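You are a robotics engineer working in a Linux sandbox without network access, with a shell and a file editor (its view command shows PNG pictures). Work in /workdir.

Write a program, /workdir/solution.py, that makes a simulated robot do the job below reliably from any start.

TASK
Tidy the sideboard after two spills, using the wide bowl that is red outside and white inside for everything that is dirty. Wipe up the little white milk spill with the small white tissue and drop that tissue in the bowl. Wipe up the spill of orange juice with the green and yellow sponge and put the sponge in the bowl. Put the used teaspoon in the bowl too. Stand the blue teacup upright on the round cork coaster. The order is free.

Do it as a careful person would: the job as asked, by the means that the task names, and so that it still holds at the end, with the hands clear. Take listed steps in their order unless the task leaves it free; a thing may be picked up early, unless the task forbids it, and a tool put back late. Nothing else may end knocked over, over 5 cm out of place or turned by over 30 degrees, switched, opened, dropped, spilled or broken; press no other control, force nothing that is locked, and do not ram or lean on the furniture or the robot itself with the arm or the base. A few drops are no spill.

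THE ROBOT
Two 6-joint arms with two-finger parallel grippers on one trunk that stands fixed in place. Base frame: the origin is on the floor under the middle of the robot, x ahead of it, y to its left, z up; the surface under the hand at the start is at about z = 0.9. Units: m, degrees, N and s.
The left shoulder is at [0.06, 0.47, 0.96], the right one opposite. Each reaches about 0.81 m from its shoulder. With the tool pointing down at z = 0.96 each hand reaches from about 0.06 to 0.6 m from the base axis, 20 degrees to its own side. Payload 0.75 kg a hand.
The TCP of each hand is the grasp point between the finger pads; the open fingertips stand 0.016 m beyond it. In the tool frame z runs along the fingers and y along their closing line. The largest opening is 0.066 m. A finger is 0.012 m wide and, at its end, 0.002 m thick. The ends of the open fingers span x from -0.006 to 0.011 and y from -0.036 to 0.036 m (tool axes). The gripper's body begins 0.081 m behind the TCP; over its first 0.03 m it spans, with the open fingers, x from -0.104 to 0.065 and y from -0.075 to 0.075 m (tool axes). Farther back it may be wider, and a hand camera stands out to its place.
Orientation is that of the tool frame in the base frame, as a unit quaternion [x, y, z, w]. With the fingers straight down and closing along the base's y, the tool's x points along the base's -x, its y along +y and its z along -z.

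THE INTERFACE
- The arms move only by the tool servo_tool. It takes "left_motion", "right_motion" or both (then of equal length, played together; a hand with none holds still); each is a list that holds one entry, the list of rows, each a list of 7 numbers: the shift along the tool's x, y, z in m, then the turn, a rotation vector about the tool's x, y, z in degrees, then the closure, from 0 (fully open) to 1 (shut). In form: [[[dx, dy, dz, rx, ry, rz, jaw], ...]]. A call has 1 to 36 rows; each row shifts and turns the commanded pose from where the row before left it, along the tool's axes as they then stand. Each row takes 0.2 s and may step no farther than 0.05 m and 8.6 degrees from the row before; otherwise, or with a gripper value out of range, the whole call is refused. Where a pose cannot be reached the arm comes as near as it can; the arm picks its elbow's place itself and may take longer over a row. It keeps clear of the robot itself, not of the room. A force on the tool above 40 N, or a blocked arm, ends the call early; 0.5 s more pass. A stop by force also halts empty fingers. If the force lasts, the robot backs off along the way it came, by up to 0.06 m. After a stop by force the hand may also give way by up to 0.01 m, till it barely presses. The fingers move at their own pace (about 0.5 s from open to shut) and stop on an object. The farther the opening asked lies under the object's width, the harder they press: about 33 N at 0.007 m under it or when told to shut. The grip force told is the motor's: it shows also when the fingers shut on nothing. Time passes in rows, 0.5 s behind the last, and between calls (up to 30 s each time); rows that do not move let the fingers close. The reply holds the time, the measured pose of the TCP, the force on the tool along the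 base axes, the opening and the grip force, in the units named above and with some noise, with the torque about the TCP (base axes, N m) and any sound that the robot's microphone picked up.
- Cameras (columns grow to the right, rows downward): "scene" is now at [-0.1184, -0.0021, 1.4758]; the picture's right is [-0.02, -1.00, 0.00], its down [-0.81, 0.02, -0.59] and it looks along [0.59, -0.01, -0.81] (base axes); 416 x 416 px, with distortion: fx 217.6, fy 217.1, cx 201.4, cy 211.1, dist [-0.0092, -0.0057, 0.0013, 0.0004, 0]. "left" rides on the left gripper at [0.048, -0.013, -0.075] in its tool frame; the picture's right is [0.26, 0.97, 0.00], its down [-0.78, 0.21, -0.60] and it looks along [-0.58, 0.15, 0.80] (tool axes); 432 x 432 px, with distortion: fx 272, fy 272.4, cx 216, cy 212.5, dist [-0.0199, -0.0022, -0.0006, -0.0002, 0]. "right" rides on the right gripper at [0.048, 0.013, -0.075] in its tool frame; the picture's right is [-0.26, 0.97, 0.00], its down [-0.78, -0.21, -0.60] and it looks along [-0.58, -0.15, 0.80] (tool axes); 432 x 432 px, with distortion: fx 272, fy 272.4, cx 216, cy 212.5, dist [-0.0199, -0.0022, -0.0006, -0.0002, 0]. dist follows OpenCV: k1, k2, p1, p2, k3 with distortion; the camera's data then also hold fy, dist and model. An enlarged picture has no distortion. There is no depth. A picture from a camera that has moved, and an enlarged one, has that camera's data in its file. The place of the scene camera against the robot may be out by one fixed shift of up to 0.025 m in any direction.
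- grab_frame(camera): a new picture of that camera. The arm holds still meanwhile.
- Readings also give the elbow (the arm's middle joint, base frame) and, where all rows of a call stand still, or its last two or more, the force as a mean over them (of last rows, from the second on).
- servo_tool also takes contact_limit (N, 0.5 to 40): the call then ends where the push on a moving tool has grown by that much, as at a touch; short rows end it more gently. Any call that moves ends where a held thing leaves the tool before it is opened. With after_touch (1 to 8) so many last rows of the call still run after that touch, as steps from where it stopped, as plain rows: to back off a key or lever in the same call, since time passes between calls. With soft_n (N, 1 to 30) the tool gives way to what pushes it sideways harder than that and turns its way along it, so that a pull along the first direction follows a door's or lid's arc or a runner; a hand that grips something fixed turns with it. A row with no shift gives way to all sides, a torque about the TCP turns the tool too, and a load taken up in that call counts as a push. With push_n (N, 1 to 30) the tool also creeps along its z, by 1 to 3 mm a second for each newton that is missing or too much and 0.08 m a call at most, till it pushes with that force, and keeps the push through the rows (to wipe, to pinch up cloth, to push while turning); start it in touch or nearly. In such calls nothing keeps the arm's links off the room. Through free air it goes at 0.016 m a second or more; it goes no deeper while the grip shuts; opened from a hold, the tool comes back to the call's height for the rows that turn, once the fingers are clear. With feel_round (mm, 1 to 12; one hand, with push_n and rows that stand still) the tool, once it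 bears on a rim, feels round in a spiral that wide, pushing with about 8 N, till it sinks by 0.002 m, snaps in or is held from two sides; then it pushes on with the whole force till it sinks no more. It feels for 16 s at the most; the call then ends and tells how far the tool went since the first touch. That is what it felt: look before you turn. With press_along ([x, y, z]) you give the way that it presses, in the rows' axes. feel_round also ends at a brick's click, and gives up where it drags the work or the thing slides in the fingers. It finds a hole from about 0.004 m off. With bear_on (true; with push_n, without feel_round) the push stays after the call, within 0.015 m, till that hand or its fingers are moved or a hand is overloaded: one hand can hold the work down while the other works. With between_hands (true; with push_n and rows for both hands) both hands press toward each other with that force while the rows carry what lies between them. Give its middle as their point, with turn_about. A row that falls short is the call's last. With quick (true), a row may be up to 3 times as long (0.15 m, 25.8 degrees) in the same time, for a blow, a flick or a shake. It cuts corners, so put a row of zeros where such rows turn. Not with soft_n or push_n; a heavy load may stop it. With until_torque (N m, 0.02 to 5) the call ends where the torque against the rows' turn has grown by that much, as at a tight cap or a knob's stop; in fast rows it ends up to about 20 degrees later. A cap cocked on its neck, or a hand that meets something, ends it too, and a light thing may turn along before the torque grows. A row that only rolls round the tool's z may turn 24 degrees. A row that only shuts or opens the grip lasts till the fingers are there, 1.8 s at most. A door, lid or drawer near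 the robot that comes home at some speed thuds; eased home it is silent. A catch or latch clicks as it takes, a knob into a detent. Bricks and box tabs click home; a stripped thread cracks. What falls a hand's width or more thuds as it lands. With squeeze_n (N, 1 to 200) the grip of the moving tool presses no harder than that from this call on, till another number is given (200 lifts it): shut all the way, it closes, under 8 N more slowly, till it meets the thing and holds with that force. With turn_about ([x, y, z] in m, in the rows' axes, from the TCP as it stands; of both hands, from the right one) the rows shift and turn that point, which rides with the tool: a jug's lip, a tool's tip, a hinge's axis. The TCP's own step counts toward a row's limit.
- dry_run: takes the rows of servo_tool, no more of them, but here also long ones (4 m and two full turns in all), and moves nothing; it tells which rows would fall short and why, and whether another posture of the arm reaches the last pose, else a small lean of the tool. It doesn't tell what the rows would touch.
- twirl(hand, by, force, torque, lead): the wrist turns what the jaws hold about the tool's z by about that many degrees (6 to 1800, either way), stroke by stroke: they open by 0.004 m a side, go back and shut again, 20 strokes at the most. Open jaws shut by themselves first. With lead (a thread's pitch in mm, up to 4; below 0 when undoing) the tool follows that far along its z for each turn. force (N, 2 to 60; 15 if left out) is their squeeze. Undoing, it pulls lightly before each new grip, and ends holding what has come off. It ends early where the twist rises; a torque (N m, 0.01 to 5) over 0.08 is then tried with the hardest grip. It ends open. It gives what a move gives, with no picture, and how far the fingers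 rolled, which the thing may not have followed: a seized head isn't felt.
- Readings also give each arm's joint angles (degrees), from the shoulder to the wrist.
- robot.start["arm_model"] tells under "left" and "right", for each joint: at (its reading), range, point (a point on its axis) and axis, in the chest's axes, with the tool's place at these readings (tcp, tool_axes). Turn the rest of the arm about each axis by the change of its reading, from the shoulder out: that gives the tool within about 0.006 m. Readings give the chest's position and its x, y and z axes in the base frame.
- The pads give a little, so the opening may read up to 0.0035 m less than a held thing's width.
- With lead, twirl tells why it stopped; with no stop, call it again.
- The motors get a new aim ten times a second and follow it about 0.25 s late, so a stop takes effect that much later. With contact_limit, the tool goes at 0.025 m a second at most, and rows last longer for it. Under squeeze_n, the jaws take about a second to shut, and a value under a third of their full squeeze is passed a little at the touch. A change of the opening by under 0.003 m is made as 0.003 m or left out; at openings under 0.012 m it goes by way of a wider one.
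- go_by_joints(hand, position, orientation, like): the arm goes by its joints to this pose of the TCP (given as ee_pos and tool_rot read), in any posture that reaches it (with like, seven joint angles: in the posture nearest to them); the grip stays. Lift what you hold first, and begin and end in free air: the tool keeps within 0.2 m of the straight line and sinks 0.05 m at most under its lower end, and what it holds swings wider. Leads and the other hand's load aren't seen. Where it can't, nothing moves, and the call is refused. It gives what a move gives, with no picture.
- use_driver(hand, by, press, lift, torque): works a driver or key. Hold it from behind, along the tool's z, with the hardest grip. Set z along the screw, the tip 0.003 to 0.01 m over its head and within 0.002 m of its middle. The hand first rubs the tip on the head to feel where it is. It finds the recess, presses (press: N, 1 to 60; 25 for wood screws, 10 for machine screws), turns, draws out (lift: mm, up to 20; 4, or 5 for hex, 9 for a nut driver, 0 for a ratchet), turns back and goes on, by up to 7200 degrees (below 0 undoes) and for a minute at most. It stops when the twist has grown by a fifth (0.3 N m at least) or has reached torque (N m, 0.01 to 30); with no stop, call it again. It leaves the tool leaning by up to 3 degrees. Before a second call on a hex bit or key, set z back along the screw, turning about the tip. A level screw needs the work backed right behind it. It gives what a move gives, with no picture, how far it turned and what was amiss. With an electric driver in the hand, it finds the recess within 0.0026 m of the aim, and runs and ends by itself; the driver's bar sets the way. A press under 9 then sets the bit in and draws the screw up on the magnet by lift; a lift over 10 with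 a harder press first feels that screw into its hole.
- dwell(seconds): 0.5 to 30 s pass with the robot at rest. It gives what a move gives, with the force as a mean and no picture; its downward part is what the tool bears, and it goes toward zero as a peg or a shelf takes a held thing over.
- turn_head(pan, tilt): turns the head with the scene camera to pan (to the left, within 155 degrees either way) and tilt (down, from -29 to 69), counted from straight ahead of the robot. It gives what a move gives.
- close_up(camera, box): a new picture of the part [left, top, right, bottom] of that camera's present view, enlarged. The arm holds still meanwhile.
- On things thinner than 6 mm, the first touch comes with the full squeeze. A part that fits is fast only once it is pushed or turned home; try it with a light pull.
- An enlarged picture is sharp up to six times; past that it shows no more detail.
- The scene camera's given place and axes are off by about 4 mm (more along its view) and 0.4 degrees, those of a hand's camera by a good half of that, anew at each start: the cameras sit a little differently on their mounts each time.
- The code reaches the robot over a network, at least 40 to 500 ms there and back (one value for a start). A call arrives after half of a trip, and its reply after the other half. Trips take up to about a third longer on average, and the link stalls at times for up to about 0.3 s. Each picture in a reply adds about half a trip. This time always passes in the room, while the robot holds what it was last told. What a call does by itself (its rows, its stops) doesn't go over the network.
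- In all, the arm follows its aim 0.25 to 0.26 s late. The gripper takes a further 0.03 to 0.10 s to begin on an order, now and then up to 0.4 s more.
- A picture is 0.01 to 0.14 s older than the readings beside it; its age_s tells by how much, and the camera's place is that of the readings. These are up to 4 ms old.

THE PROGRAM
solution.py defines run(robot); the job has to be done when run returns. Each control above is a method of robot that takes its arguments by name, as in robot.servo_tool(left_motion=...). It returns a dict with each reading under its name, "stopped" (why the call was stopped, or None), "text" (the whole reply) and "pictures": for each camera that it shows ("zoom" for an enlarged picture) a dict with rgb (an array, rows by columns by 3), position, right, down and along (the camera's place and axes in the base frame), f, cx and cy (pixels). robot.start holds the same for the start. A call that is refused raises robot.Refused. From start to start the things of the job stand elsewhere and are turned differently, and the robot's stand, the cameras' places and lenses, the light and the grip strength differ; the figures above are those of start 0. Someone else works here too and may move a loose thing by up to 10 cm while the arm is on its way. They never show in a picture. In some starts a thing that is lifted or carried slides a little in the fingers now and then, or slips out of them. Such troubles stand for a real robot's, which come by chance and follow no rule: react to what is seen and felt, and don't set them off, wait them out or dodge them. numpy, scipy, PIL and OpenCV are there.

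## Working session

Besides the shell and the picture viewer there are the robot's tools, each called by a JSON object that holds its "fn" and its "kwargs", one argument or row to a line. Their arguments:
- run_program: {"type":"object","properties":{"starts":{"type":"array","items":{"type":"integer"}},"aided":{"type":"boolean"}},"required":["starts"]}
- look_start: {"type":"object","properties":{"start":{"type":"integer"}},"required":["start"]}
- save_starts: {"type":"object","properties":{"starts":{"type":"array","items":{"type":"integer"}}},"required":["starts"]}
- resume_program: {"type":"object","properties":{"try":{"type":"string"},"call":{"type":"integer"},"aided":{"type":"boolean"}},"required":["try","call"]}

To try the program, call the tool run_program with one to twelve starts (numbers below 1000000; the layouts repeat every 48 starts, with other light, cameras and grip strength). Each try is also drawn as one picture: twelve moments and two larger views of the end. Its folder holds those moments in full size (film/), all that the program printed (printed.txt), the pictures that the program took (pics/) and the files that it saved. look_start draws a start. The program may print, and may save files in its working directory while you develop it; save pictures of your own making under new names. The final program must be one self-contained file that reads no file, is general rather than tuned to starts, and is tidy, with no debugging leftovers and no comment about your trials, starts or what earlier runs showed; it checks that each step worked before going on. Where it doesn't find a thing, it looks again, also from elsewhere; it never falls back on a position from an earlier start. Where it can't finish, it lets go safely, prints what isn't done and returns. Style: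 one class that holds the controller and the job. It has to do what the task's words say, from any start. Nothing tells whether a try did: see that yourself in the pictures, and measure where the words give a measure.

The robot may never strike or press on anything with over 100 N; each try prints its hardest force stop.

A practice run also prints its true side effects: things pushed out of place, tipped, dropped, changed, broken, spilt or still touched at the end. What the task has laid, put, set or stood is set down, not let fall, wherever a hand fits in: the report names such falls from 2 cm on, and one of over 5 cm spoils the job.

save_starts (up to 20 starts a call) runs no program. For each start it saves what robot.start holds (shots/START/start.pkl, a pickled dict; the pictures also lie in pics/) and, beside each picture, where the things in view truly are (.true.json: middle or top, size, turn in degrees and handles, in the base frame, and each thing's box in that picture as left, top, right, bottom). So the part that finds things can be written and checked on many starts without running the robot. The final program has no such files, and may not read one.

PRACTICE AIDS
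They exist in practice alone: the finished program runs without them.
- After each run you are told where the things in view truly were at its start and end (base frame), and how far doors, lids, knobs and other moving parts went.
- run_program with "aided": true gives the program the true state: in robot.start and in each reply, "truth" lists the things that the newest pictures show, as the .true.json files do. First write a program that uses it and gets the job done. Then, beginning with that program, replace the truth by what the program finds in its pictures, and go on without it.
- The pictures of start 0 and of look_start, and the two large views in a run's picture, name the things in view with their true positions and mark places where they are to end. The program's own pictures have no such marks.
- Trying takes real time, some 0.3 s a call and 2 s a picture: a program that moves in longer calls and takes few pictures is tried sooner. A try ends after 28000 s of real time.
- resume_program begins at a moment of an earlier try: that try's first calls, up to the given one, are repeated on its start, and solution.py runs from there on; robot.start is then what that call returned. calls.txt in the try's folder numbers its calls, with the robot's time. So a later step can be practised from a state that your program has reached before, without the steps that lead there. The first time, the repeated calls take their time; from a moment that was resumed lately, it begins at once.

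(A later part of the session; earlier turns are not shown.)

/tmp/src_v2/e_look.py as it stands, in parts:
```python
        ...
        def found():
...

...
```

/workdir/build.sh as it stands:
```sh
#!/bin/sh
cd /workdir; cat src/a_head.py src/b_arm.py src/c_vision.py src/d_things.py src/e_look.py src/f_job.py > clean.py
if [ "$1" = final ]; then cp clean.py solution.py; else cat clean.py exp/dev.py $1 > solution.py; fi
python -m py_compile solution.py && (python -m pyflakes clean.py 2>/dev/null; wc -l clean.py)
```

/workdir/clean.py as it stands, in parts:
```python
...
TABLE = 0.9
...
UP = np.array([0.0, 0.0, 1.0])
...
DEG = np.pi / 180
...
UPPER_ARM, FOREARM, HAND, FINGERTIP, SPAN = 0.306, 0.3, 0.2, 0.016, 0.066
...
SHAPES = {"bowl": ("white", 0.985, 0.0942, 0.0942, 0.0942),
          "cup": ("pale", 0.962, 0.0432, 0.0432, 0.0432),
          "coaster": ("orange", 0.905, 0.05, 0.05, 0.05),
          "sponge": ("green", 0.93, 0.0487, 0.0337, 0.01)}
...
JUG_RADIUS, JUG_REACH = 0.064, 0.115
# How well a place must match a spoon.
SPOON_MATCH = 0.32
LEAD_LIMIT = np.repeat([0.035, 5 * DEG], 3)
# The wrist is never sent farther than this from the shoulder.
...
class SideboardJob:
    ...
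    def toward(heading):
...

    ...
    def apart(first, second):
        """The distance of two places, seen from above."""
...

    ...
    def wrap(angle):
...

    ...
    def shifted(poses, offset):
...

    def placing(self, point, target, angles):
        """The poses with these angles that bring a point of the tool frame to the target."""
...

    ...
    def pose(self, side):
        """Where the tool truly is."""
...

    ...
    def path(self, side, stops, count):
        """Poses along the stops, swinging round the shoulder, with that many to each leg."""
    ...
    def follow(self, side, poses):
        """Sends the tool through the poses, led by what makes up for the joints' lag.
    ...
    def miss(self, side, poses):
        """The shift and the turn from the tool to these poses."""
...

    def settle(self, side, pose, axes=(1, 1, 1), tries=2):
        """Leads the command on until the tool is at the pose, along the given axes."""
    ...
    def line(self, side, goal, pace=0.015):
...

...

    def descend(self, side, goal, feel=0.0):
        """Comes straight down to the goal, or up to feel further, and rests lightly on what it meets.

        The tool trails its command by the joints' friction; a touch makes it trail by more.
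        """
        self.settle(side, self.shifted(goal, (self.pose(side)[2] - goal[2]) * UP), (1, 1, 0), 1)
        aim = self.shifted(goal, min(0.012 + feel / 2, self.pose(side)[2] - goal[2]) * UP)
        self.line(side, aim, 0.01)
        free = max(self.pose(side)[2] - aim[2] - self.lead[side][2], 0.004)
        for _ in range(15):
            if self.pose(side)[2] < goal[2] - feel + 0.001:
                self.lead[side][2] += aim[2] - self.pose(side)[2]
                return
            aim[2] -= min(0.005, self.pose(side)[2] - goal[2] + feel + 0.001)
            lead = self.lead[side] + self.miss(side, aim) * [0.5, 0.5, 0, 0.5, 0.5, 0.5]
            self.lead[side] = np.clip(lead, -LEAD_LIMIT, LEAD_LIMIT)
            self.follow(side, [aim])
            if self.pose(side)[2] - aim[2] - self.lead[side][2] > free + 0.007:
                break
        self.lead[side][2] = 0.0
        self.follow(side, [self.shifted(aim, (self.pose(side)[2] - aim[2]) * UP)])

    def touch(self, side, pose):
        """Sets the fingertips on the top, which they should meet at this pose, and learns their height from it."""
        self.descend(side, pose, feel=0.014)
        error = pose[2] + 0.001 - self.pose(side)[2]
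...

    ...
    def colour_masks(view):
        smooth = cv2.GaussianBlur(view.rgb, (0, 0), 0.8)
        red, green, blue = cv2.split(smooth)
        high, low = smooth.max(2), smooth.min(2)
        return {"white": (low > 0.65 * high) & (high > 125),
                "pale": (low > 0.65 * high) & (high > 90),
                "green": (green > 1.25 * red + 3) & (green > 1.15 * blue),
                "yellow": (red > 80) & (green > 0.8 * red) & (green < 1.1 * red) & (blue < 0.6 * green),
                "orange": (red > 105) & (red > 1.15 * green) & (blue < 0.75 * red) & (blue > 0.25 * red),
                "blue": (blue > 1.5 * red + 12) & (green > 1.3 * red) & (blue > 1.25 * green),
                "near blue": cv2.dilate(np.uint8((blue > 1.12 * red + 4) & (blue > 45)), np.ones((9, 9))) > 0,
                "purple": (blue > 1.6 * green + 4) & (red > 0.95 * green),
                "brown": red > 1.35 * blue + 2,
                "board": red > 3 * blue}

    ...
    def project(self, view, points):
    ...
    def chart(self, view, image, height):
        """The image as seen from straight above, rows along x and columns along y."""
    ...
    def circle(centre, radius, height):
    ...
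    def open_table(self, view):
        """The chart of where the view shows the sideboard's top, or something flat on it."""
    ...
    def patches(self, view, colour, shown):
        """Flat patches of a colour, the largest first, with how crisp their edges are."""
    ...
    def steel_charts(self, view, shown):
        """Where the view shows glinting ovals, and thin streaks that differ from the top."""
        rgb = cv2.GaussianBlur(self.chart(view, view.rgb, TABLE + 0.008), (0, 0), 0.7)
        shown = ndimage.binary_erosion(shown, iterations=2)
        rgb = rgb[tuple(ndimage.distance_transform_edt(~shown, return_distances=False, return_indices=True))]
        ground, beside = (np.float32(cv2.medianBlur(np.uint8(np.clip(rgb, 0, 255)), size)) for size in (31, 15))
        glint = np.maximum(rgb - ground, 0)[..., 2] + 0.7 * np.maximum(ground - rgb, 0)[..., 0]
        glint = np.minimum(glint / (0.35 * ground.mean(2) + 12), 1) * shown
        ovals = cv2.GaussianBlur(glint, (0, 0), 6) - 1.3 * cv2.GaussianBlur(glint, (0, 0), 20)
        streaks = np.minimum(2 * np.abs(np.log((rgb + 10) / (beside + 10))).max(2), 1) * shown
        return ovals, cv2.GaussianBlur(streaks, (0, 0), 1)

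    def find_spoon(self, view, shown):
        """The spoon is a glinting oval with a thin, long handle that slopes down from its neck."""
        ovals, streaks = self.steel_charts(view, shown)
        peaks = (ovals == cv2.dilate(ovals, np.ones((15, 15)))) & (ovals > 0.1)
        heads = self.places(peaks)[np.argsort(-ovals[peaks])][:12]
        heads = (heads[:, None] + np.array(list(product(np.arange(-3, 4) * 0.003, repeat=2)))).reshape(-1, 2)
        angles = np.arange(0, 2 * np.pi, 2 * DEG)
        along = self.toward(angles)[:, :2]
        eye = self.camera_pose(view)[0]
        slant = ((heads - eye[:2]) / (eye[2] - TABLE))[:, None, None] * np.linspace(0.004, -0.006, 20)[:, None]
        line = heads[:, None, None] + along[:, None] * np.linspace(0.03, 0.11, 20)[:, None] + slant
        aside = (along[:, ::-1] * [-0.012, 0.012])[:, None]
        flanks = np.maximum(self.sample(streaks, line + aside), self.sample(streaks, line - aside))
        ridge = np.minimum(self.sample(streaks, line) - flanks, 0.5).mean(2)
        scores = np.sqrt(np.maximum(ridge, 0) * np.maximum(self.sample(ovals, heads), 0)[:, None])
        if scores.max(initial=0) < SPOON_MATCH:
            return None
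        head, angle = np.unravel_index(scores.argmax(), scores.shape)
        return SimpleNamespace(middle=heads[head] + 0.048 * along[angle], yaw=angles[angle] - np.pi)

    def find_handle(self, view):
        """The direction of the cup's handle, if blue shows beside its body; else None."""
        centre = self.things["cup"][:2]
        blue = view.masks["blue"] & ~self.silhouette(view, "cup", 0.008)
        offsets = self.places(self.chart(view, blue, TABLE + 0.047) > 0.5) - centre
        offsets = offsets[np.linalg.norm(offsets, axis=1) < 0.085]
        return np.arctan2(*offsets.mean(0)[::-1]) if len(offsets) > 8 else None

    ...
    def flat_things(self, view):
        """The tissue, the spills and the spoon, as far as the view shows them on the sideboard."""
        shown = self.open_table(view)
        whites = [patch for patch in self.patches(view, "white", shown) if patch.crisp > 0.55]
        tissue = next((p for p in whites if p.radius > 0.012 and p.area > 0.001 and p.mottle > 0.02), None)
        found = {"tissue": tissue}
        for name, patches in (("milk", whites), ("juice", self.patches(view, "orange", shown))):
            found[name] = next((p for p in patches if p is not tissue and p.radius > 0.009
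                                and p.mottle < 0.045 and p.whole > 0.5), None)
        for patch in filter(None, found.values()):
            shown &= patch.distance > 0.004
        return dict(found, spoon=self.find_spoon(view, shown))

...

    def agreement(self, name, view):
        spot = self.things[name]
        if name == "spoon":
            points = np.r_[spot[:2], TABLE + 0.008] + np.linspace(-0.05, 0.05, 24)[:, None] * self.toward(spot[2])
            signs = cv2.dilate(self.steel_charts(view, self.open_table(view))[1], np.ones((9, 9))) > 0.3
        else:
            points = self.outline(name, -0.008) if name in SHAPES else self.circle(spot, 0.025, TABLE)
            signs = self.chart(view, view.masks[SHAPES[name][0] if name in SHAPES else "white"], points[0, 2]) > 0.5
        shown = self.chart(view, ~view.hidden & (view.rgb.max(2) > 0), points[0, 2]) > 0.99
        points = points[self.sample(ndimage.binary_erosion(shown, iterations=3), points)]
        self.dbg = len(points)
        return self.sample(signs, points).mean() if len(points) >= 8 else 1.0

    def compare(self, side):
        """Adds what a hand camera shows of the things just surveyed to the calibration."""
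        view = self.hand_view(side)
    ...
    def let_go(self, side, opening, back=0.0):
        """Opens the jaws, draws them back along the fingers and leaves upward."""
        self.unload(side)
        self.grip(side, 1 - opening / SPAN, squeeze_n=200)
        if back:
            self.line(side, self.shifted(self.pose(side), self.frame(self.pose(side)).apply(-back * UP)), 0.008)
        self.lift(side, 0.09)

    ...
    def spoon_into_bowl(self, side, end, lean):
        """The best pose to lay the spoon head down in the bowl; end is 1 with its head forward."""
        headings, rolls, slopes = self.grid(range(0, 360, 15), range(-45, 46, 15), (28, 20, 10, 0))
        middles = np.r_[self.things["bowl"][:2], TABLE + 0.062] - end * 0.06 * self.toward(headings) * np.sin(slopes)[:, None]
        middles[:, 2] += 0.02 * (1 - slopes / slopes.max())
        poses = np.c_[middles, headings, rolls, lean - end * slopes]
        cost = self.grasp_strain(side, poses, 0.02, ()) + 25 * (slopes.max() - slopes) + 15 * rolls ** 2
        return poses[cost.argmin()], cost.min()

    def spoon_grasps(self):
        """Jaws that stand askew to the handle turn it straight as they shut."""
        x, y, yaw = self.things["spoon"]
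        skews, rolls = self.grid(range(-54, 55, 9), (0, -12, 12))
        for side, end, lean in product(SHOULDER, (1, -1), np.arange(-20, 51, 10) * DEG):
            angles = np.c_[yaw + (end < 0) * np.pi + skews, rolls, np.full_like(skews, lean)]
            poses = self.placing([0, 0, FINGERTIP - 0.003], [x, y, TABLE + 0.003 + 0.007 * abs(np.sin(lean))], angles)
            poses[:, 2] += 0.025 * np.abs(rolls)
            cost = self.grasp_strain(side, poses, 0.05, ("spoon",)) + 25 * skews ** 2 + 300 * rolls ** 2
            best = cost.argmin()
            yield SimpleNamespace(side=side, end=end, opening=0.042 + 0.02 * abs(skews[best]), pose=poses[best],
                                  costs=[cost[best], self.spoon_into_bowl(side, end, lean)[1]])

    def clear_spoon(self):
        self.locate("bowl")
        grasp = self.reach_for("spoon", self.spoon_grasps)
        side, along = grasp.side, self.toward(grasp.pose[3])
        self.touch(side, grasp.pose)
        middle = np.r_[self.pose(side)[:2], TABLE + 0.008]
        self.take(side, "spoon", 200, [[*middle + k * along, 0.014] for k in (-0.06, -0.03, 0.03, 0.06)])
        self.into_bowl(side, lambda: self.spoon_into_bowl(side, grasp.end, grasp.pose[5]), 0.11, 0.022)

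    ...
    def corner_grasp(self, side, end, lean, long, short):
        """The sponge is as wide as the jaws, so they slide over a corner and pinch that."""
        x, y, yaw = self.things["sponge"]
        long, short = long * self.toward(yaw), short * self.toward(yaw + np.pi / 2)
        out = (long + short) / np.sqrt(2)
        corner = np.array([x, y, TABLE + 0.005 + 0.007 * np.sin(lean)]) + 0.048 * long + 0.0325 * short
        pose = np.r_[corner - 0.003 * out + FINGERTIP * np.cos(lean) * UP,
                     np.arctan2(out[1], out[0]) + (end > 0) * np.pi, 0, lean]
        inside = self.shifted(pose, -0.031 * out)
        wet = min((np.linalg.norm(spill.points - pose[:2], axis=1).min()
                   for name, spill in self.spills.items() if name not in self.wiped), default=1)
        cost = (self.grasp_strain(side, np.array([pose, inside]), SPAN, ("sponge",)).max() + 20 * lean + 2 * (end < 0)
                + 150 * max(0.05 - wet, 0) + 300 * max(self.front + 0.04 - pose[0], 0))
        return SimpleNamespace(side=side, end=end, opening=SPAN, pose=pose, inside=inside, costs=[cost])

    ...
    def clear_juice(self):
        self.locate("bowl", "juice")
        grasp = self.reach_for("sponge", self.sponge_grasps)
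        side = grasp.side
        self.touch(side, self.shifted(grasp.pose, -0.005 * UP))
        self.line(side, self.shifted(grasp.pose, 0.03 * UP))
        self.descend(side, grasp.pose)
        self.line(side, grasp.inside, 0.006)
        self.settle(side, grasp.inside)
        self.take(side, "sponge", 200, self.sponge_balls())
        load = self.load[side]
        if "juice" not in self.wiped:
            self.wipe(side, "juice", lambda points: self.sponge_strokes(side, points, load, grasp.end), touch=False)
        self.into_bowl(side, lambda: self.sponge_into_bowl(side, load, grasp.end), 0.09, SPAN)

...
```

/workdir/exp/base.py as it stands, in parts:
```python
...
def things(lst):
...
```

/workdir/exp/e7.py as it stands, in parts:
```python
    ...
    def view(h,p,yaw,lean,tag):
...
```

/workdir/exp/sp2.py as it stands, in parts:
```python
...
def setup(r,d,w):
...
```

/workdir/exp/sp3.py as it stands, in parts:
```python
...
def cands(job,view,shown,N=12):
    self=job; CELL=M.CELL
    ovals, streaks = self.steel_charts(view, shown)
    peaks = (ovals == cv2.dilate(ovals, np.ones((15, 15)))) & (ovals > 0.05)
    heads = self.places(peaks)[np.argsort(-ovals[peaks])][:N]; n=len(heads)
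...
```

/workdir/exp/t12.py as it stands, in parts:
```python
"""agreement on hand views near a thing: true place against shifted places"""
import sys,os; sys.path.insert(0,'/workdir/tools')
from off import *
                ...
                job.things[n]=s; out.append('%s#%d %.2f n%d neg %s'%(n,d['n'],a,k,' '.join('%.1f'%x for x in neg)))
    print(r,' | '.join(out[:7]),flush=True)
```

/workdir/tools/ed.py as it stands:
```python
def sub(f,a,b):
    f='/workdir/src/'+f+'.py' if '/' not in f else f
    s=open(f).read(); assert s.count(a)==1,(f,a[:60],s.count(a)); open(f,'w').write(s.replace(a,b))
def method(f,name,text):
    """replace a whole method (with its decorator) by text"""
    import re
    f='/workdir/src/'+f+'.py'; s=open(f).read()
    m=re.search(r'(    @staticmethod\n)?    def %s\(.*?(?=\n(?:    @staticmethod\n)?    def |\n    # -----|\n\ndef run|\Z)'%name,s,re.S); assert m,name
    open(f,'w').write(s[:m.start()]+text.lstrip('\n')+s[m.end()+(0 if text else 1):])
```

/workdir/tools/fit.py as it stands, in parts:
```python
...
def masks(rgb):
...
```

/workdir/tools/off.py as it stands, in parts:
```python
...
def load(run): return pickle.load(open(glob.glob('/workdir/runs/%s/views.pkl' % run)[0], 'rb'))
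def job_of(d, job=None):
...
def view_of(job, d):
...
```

```bash
cd /workdir && cat > /tmp/e.py <<'E'
import sys; sys.path.insert(0,'/workdir/tools')
from ed import *
method('b_arm','descend','''
    def descend(self, side, goal, feel=0.0):
        """Comes straight down to the goal, or up to feel further, and rests lightly on what it meets.

        The joints' friction makes the tool trail its command and shows as a force; a touch adds to both.
        """
        self.settle(side, self.shifted(goal, (self.pose(side)[2] - goal[2]) * UP), (1, 1, 0), 1)
        aim = self.shifted(goal, min(0.012 + feel / 2, self.pose(side)[2] - goal[2]) * UP)
        self.line(side, aim, 0.01)
        lag = max(self.pose(side)[2] - aim[2] - self.lead[side][2], 0.004)
        friction = np.clip(self.state[side + "_wrist_force"][2], 7, 12)
        for _ in range(15):
            if self.pose(side)[2] < goal[2] - feel + 0.001:
                self.lead[side][2] += aim[2] - self.pose(side)[2]
                return
            aim[2] -= min(0.005, self.pose(side)[2] - goal[2] + feel + 0.001)
            lead = self.lead[side] + self.miss(side, aim) * [0.5, 0.5, 0, 0.5, 0.5, 0.5]
            self.lead[side] = np.clip(lead, -LEAD_LIMIT, LEAD_LIMIT)
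            self.follow(side, [aim])
            if (self.pose(side)[2] - aim[2] - self.lead[side][2] > lag + 0.007
                    or self.state[side + "_wrist_force"][2] > friction + 9):
                break
        self.lead[side][2] = 0.0
        self.follow(side, [self.shifted(aim, (self.pose(side)[2] - aim[2]) * UP)])
''')
sub('f_job','''        if back:
''','''        if back:
            self.lead[side][2] = 0.008
''')
sub('f_job','TABLE + 0.005 + 0.007 * np.sin(lean)]) + 0.048 * long','TABLE + 0.007 + 0.007 * np.sin(lean)]) + 0.048 * long')
sub('f_job','self.touch(side, self.shifted(grasp.pose, -0.005 * UP))','self.touch(side, self.shifted(grasp.pose, -0.007 * UP))')
sub('f_job','self.line(side, self.shifted(grasp.pose, 0.03 * UP))','self.line(side, self.shifted(grasp.pose, 0.035 * UP))')
# spoon grip
sub('f_job','''        """Jaws that stand askew to the handle turn it straight as they shut."""
        x, y, yaw = self.things["spoon"]
''','''        """The jaws take the handle where it widens; if they stand askew, they turn it straight as they shut."""
        yaw = self.things["spoon"][2]
        x, y = self.things["spoon"][:2] - SPOON_GRIP * self.toward(yaw)[:2]
''')
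sub('f_job','poses = self.placing([0, 0, FINGERTIP - 0.003], [x, y, TABLE + 0.003 + 0.007 * abs(np.sin(lean))], angles)',
 'poses = self.placing([0.0025, 0, FINGERTIP], [x, y, TABLE + 0.008 * abs(np.sin(lean))], angles)')
sub('f_job','''        middles = np.r_[self.things["bowl"][:2], TABLE + 0.062] - end * 0.06 * self.toward(headings) * np.sin(slopes)[:, None]
        middles[:, 2] += 0.02 * (1 - slopes / slopes.max())
        poses = np.c_[middles, headings, rolls, lean - end * slopes]
''','''        back = end * (SPOON_GRIP + 0.06 * np.sin(slopes))[:, None] * self.toward(headings)
        heights = TABLE + 0.082 - 0.015 * slopes / slopes.max()
        poses = np.c_[self.things["bowl"][:2] - back[:, :2], heights, headings, rolls, lean - end * slopes]
''')
sub('f_job','''        middle = np.r_[self.pose(side)[:2], TABLE + 0.008]
''','''        middle = np.r_[self.pose(side)[:2], TABLE + 0.008] + grasp.end * SPOON_GRIP * along
''')
sub('a_head','''# How well a place must match a spoon.
SPOON_MATCH = 0.32
''','''# The spoon from its handle's end to its tip: the way from its middle, half the width, the height.
SPOON = np.array([[-0.066, 0.0045, 0.001], [-0.05, 0.0042, 0.001], [-0.02, 0.0037, 0.006], [0, 0.0029, 0.01],
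                  [0.018, 0.0021, 0.013]])
# How far behind its middle the spoon is held, and how well a place matches one that is likely or sure.
SPOON_GRIP, SPOON_LIKELY, SPOON_SURE = 0.012, 0.25, 0.32
''')
sub('a_head','# The spoon from its handle\'s end to its tip: the way from its middle, half the width, the height.\nSPOON =','# The spoon\'s handle from its end to its neck: the way from the spoon\'s middle, half the width, the height.\nSPOON_HANDLE =')
sub('a_head','''0.01],
                  [0.018''','''0.01],
                         [0.018''')
method('d_things','steel_charts','')
sub('d_things','''    def find_spoon(self, view, shown):''','''    def find_spoon(self, view, shown, match):''')
sub('d_things','''        ovals, streaks = self.steel_charts(view, shown)
''','''        rgb = cv2.GaussianBlur(self.chart(view, view.rgb, TABLE + 0.008), (0, 0), 0.7)
        shown = ndimage.binary_erosion(shown, iterations=2)
        rgb = rgb[tuple(ndimage.distance_transform_edt(~shown, return_distances=False, return_indices=True))]
        ground, beside = (np.float32(cv2.medianBlur(np.uint8(np.clip(rgb, 0, 255)), size)) for size in (31, 15))
        glint = np.maximum(rgb - ground, 0)[..., 2] + 0.7 * np.maximum(ground - rgb, 0)[..., 0]
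        glint = np.minimum(glint / (0.35 * ground.mean(2) + 12), 1) * shown
        ovals = cv2.GaussianBlur(glint, (0, 0), 6) - 1.3 * cv2.GaussianBlur(glint, (0, 0), 20)
        streaks = np.minimum(2 * np.abs(np.log((rgb + 10) / (beside + 10))).max(2), 1) * shown
        streaks = cv2.GaussianBlur(streaks, (0, 0), 1)
''')
sub('d_things','(ovals > 0.1)','(ovals > 0.05)')
sub('d_things','< SPOON_MATCH:','< match:')
sub('d_things','''    def find_handle(''','''    def spoon_edges(self, view, spots):
        """For each spot of the spoon, how well edges in a close view follow its outline, and how much of it shows."""
        ways, angles = np.linspace(*SPOON_HANDLE[[0, -1], 0], 15), np.linspace(-150, 150, 20) * DEG
        widths, heights = (np.interp(ways, SPOON_HANDLE[:, 0], SPOON_HANDLE[:, k]) for k in (1, 2))
        outline = np.r_[ways + 1j * widths, ways - 1j * widths, 0.0475 + 0.0225 * np.cos(angles) + 0.0143j * np.sin(angles)]
        outward = np.r_[np.repeat([1j, -1j], 15), np.exp(1j * np.arctan2(0.0225 * np.sin(angles), 0.0143 * np.cos(angles)))]
        heights = np.tile(TABLE + np.r_[heights, heights, np.full(20, 0.01)], len(spots))
        light = cv2.GaussianBlur(np.log(view.rgb + 15), (0, 0), 0.8)
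        slopes = cv2.Sobel(light, -1, 1, 0) + 1j * cv2.Sobel(light, -1, 0, 1)
        clear = ndimage.binary_erosion(view.rgb.max(2) > 0, iterations=3) & ~view.hidden
        grain = clear * (slopes ** 2).sum(2) / ((np.abs(slopes) ** 2).sum(2) + 0.06)

        def pixels(offset):
            points = (spots[:, :1] + 1j * spots[:, 1:2] + np.exp(1j * spots[:, 2:]) * (outline + offset)).ravel()
            return self.project(view, np.c_[points.real, points.imag, heights]).T[::-1].reshape(2, len(spots), -1)

        on, beside, ahead = pixels(0), pixels(0.007 * outward), pixels(0.001j * outward)
        across = -np.exp(-2j * np.arctan2(*(ahead - on)))
        edge, clutter = ((ndimage.map_coordinates(grain, at, order=1) * across).real for at in (on, beside))
        shown = ndimage.map_coordinates(clear, on, order=0)
        edge = (edge - np.maximum(clutter, 0)) * shown
        handle, head = (edge[:, part].sum(1) / (shown[:, part].sum(1) + 1) for part in (np.s_[:30], np.s_[30:]))
        return np.sqrt(np.maximum(handle, 0) * np.maximum(head, 0)), np.minimum(shown[:, :30].mean(1), shown[:, 30:].mean(1))

    def find_handle(''')
sub('e_look','''        return dict(found, spoon=self.find_spoon(view, shown))''','''        unsought = view.camera != "scene" or "spoon" in self.binned
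        return dict(found, spoon=self.find_spoon(view, shown, SPOON_SURE if unsought else SPOON_LIKELY))''')
method('e_look','agreement','''
    def agreement(self, name, view):
        spot = self.things[name]
        if name == "spoon":
            near = np.array(list(product(np.arange(-7, 8), repeat=3))) * [0.002, 0.002, 1.3 * DEG]
            edges, shown = self.spoon_edges(view, spot + near)
            self.dbg = 100 * shown.mean()
            return 2.4 * edges.max() if shown.mean() > 0.45 else 1.0
        points = self.outline(name, -0.011) if name in SHAPES else self.circle(spot, 0.025, TABLE)
        pixels = self.project(view, points).T[::-1]
        shown = ndimage.map_coordinates(~view.hidden & (view.rgb.max(2) > 0), pixels, order=0)
        signs = ndimage.map_coordinates(view.masks["green" if name == "sponge" else "grey"], pixels, order=0)
        self.dbg = shown.sum()
        return signs[shown].mean() if shown.sum() >= 8 else 1.0
''')
sub('c_vision','''                "green":''','''                "grey": (low > 0.65 * high) & (high > 50),
                "green":''')
E
python /tmp/e.py && ./build.sh && sed -i 's/or 0)//' exp/t12.py && sed -i "s/' | '.join(out\[:7\])/' | '.join(out[:9])/" exp/t12.py && (Z=1.005 python exp/t12.py 023_start84 023_start73 023_start76 > /tmp/a0.txt & Z=1.005 python exp/t12.py 023_start49 023_start61 023_start54 > /tmp/a1.txt; wait; cat /tmp/a0.txt /tmp/a1.txt | cut -c1-600)
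```

```text
1415 clean.py
023_start84 spoon#82 0.91 n70 neg 0.5 1.0 1.0 1.0 | tissue#125 1.00 n24 neg 1.0 0.9 0.8 0.3 | sponge#191 1.00 n18 neg 0.7 0.2 0.3 0.5 | cup#259 0.88 n24 neg 0.9 0.6 0.7 0.2
023_start73 spoon#76 1.50 n68 neg 1.0 0.4 1.0 0.2 | spoon#103 1.52 n56 neg 1.0 1.0 1.0 1.0 | spoon#128 1.40 n62 neg 0.9 0.7 0.5 0.1 | tissue#168 1.00 n24 neg 1.0 1.0 0.9 0.5 | sponge#236 1.00 n19 neg 0.3 0.5 0.3 0.0 | cup#308 0.95 n20 neg 0.6 0.7 0.4 0.5
023_start76 spoon#76 1.01 n78 neg 0.9 1.0 0.1 1.0 | tissue#120 1.00 n24 neg 1.0 0.8 0.7 0.9 | sponge#187 1.00 n19 neg 0.2 0.3 0.3 0.5 | cup#266 0.93 n14 neg 0.8 0.4 1.0 0.2
023_start49 spoon#76 1.53 n71 neg 0.4 1.0 1.0 1.0 | spoon#103 1.25 n62 neg 1.0 0.6 1.0 1.0 | tissue#147 1.00 n24 neg 1.0 1.0 0.7 0.5 | sponge#213 1.00 n19 neg 0.5 0.7 0.2 0.4 | cup#286 0.50 n18 neg 0.6 0.5 0.1 0.2 | cup#300 1.00 n19 neg 1.0 0.7 0.5 0.5 | cup#338 1.00 n18 neg 0.8 0.6 0.4 0.3 | cup#352 0.95 n19 neg 0.8 1.0 1.0 0.4
023_start61 spoon#76 1.14 n49 neg 0.9 0.2 1.0 1.0 | tissue#117 1.00 n24 neg 1.0 0.8 0.8 0.3 | sponge#184 1.00 n19 neg 0.3 0.5 0.3 1.0 | cup#255 1.00 n18 neg 0.5 0.4 0.4 0.6 | cup#294 1.00 n21 neg 0.8 0.8 0.9 1.0
023_start54 spoon#76 1.36 n62 neg 1.1 0.2 1.0 1.0 | tissue#118 1.00 n24 neg 1.0 0.7 0.8 0.4 | sponge#184 1.00 n18 neg 0.3 0.3 0.5 0.3 | sponge#207 1.00 n18 neg 0.7 0.5 0.3 0.2 | sponge#230 1.00 n18 neg 0.5 0.4 0.5 0.2 | cup#253 1.00 n17 neg 1.0 0.6 1.0 1.0 | sponge#289 1.00 n18 neg 0.4 0.5 0.2 0.3 | sponge#312 1.00 n18 neg 0.7 0.7 0.3 0.0 | sponge#335 1.00 n18 neg 0.3 0.6 0.5 0.2
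```

```bash
cd /workdir && sed -i 's/return np.sqrt(np.maximum(handle, 0) \* np.maximum(head, 0)), np.minimum/return np.minimum(handle, head), np.minimum/' src/d_things.py && ./build.sh && cat > /tmp/a.py <<'E'
import sys; sys.path.insert(0,'/workdir/tools')
from off import *
from itertools import product
near = np.array(list(product(np.arange(-6, 7), repeat=3))) * [0.002, 0.002, 1.3 * M.DEG]
for r,n in [('023_start84',82),('023_start73',76),('023_start73',103),('023_start73',128),('023_start76',76),('023_start49',76),('023_start49',103),('023_start61',76),('023_start54',76),('020_start53',73),('020_start50',73),('020_start70',73),('020_start70',110)]:
    d=[d for d in load(r) if d['n']==n][0]; job=job_of(d); v=view_of(job,d); s=job.things['spoon']; o=[]
    for du,dv in ((0,0),(.03,0),(-.03,0),(.05,0),(-.05,0),(0,.03),(0,-.03)):
        e,sh=job.spoon_edges(v,s+np.r_[(du*job.toward(s[2])+dv*job.toward(s[2]+np.pi/2))[:2],0]+near); o.append('%.2f(%.0f)'%(e.max(),100*sh.mean()))
    print(r,n,' '.join(o))
E
python /tmp/a.py
```

```text
1415 clean.py
023_start84 82 0.36(71) 0.24(67) 0.24(66) 0.14(67) 0.23(48) 0.03(77) 0.02(7)
023_start73 76 0.60(69) 0.36(16) 0.18(91) 0.13(0) 0.10(86) 0.12(25) 0.09(62)
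023_start73 103 0.55(57) 0.29(9) 0.17(85) 0.00(0) 0.18(78) 0.18(21) 0.05(57)
023_start73 128 0.55(63) 0.19(56) 0.22(43) 0.21(52) 0.18(22) -0.01(74) 0.04(26)
023_start76 76 0.40(80) 0.19(78) 0.24(52) 0.21(62) 0.24(32) 0.04(91) 0.06(29)
023_start49 76 0.59(73) 0.27(20) 0.23(91) 0.09(1) 0.15(85) 0.39(24) 0.13(63)
023_start49 103 0.51(63) 0.22(73) 0.13(40) 0.09(74) 0.18(19) 0.07(59) 0.10(14)
023_start61 76 0.46(49) 0.13(77) 0.16(20) 0.19(83) 0.23(4) 0.05(59) 0.08(39)
023_start54 76 0.40(63) 0.18(74) 0.21(39) 0.19(76) 0.17(17) 0.04(57) 0.16(11)
020_start53 73 0.50(27) 0.16(57) 0.18(2) 0.11(77) 0.00(0) 0.05(48) 0.11(7)
020_start50 73 0.50(92) 0.25(37) 0.20(100) 0.19(6) 0.22(100) 0.07(72) 0.03(99)
020_start70 73 0.51(17) 0.20(47) 0.27(0) 0.10(67) 0.00(0) 0.17(8) 0.10(27)
020_start70 110 0.43(20) 0.08(48) 0.09(1) 0.19(68) 0.00(0) 0.18(3) 0.06(40)
```

```bash
cd /workdir && cat > /tmp/e.py <<'E'
import sys; sys.path.insert(0,'/workdir/tools')
from ed import *
sub('e_look','np.arange(-7, 8), repeat=3','np.arange(-6, 7), repeat=3')
sub('e_look','return 2.4 * edges.max() if shown.mean() > 0.45 else 1.0','return 2.25 * edges.max() if shown.mean() > 0.4 else 1.0')
sub('e_look','''        whites = [patch for patch in self.patches(view, "white", shown) if patch.crisp > 0.55]
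''','''        bright = self.patches(view, "white", shown)
        whites = [patch for patch in bright if patch.crisp > 0.55]
        glare = [patch for patch in bright if patch.crisp < 0.45 and patch.radius > 0.007 and view.camera != "scene"]
''')
sub('e_look','''        for patch in filter(None, found.values()):
''','''        for patch in filter(None, [*found.values(), *glare]):
''')
E
python /tmp/e.py && ./build.sh && cat > exp/sp5.py <<'E'
from sp2 import *
S=pickle.load(open('/workdir/exp/spset.pkl','rb')); part=int(sys.argv[1]); import collections; C=collections.Counter(); L=[]
for i,(r,d,w,s) in enumerate(S):
    if i%2!=part: continue
    job,v=setup(r,d,w); job.binned={'spoon'} if s is None else set(); sp=job.flat_things(v)['spoon']; cam='scene' if d['cam']=='scene' else 'hand'
    vis=s is not None and job.spoon_edges(v,s[None])[1][0]>0.9
    ok=sp is not None and s is not None and job.apart(sp.middle,s)<(0.045 if d['n']<25 else 0.02) and abs(job.wrap(sp.yaw-s[2]))<0.25
    k='ok' if ok else 'wrong' if sp else 'miss' if vis else 'none'
    C[cam,k]+=1
    if k in('wrong','miss'): L.append((k,cam,r[9:],d['n']))
print(C,L)
E
cd exp; (python sp5.py 0 & python sp5.py 1; wait)
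```

```text
1417 clean.py
Counter({('hand', 'none'): 50, ('scene', 'ok'): 28, ('hand', 'ok'): 13, ('scene', 'none'): 10, ('hand', 'wrong'): 5, ('hand', 'miss'): 3}) [('miss', 'hand', '50', 20), ('wrong', 'hand', '54', 76), ('wrong', 'hand', '61', 51), ('miss', 'hand', '73', 45), ('wrong', 'hand', '76', 51), ('miss', 'hand', '84', 32), ('wrong', 'hand', '84', 73), ('wrong', 'hand', '84', 82)]
Counter({('hand', 'none'): 52, ('scene', 'ok'): 26, ('hand', 'ok'): 16, ('scene', 'none'): 10, ('hand', 'miss'): 4, ('hand', 'wrong'): 1}) [('miss', 'hand', '50', 51), ('miss', 'hand', '54', 63), ('miss', 'hand', '49', 51), ('miss', 'hand', '54', 63), ('wrong', 'hand', '73', 51)]
```

```bash
cd /workdir/exp && cat > /tmp/a.py <<'E'
import sys; sys.path.insert(0,'/workdir/exp')
from sp2 import *
S=pickle.load(open('/workdir/exp/spset.pkl','rb'))
for r,d,w,s in S:
    if d['cam']=='scene' or s is None or not (d['n']>68 or (r[9:],d['n']) in (('61',51),('76',51),('73',51))): continue
    job,v=setup(r,d,w); head=s[:2]+0.047*job.toward(s[2])[:2]
    o=['%s r%.0f c%.2f v%.0f'%('HEAD' if job.apart(p.middle,head)<0.025 else 'other',p.radius*1e3,p.crisp,p.colour.min()) for p in job.patches(v,'white',job.open_table(v)) if job.apart(p.middle,s)<0.15 and p.radius>0.005]
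    if o: print(r[9:],d['n'],o)
E
python /tmp/a.py
```

```text
70 110 ['HEAD r6 c0.51 v150']
70 120 ['HEAD r6 c0.44 v141']
49 73 ['other r14 c0.61 v233']
49 76 ['other r10 c0.51 v173']
73 73 ['other r16 c0.52 v174']
73 76 ['other r5 c0.52 v158']
73 100 ['other r22 c0.60 v197']
73 103 ['other r6 c0.72 v215']
84 73 ['other r14 c0.48 v167']
84 82 ['other r13 c0.53 v160']
```

```bash
cd /workdir && sed -i 's/if patch.crisp < 0.45 and patch.radius > 0.007 and view.camera != "scene"\]/if patch.radius > 0.009 and view.camera != "scene"]/' src/e_look.py && ./build.sh && cd exp && (python sp5.py 0 & python sp5.py 1; wait)
```

```text
1417 clean.py
Counter({('hand', 'none'): 51, ('scene', 'ok'): 28, ('hand', 'ok'): 13, ('scene', 'none'): 10, ('hand', 'miss'): 4, ('hand', 'wrong'): 3}) [('miss', 'hand', '50', 20), ('wrong', 'hand', '54', 76), ('wrong', 'hand', '61', 51), ('miss', 'hand', '73', 45), ('wrong', 'hand', '76', 51), ('miss', 'hand', '84', 32), ('miss', 'hand', '84', 73)]
Counter({('hand', 'none'): 52, ('scene', 'ok'): 26, ('hand', 'ok'): 16, ('scene', 'none'): 10, ('hand', 'miss'): 4, ('hand', 'wrong'): 1}) [('miss', 'hand', '50', 51), ('miss', 'hand', '54', 63), ('miss', 'hand', '49', 51), ('miss', 'hand', '54', 63), ('wrong', 'hand', '73', 51)]
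```

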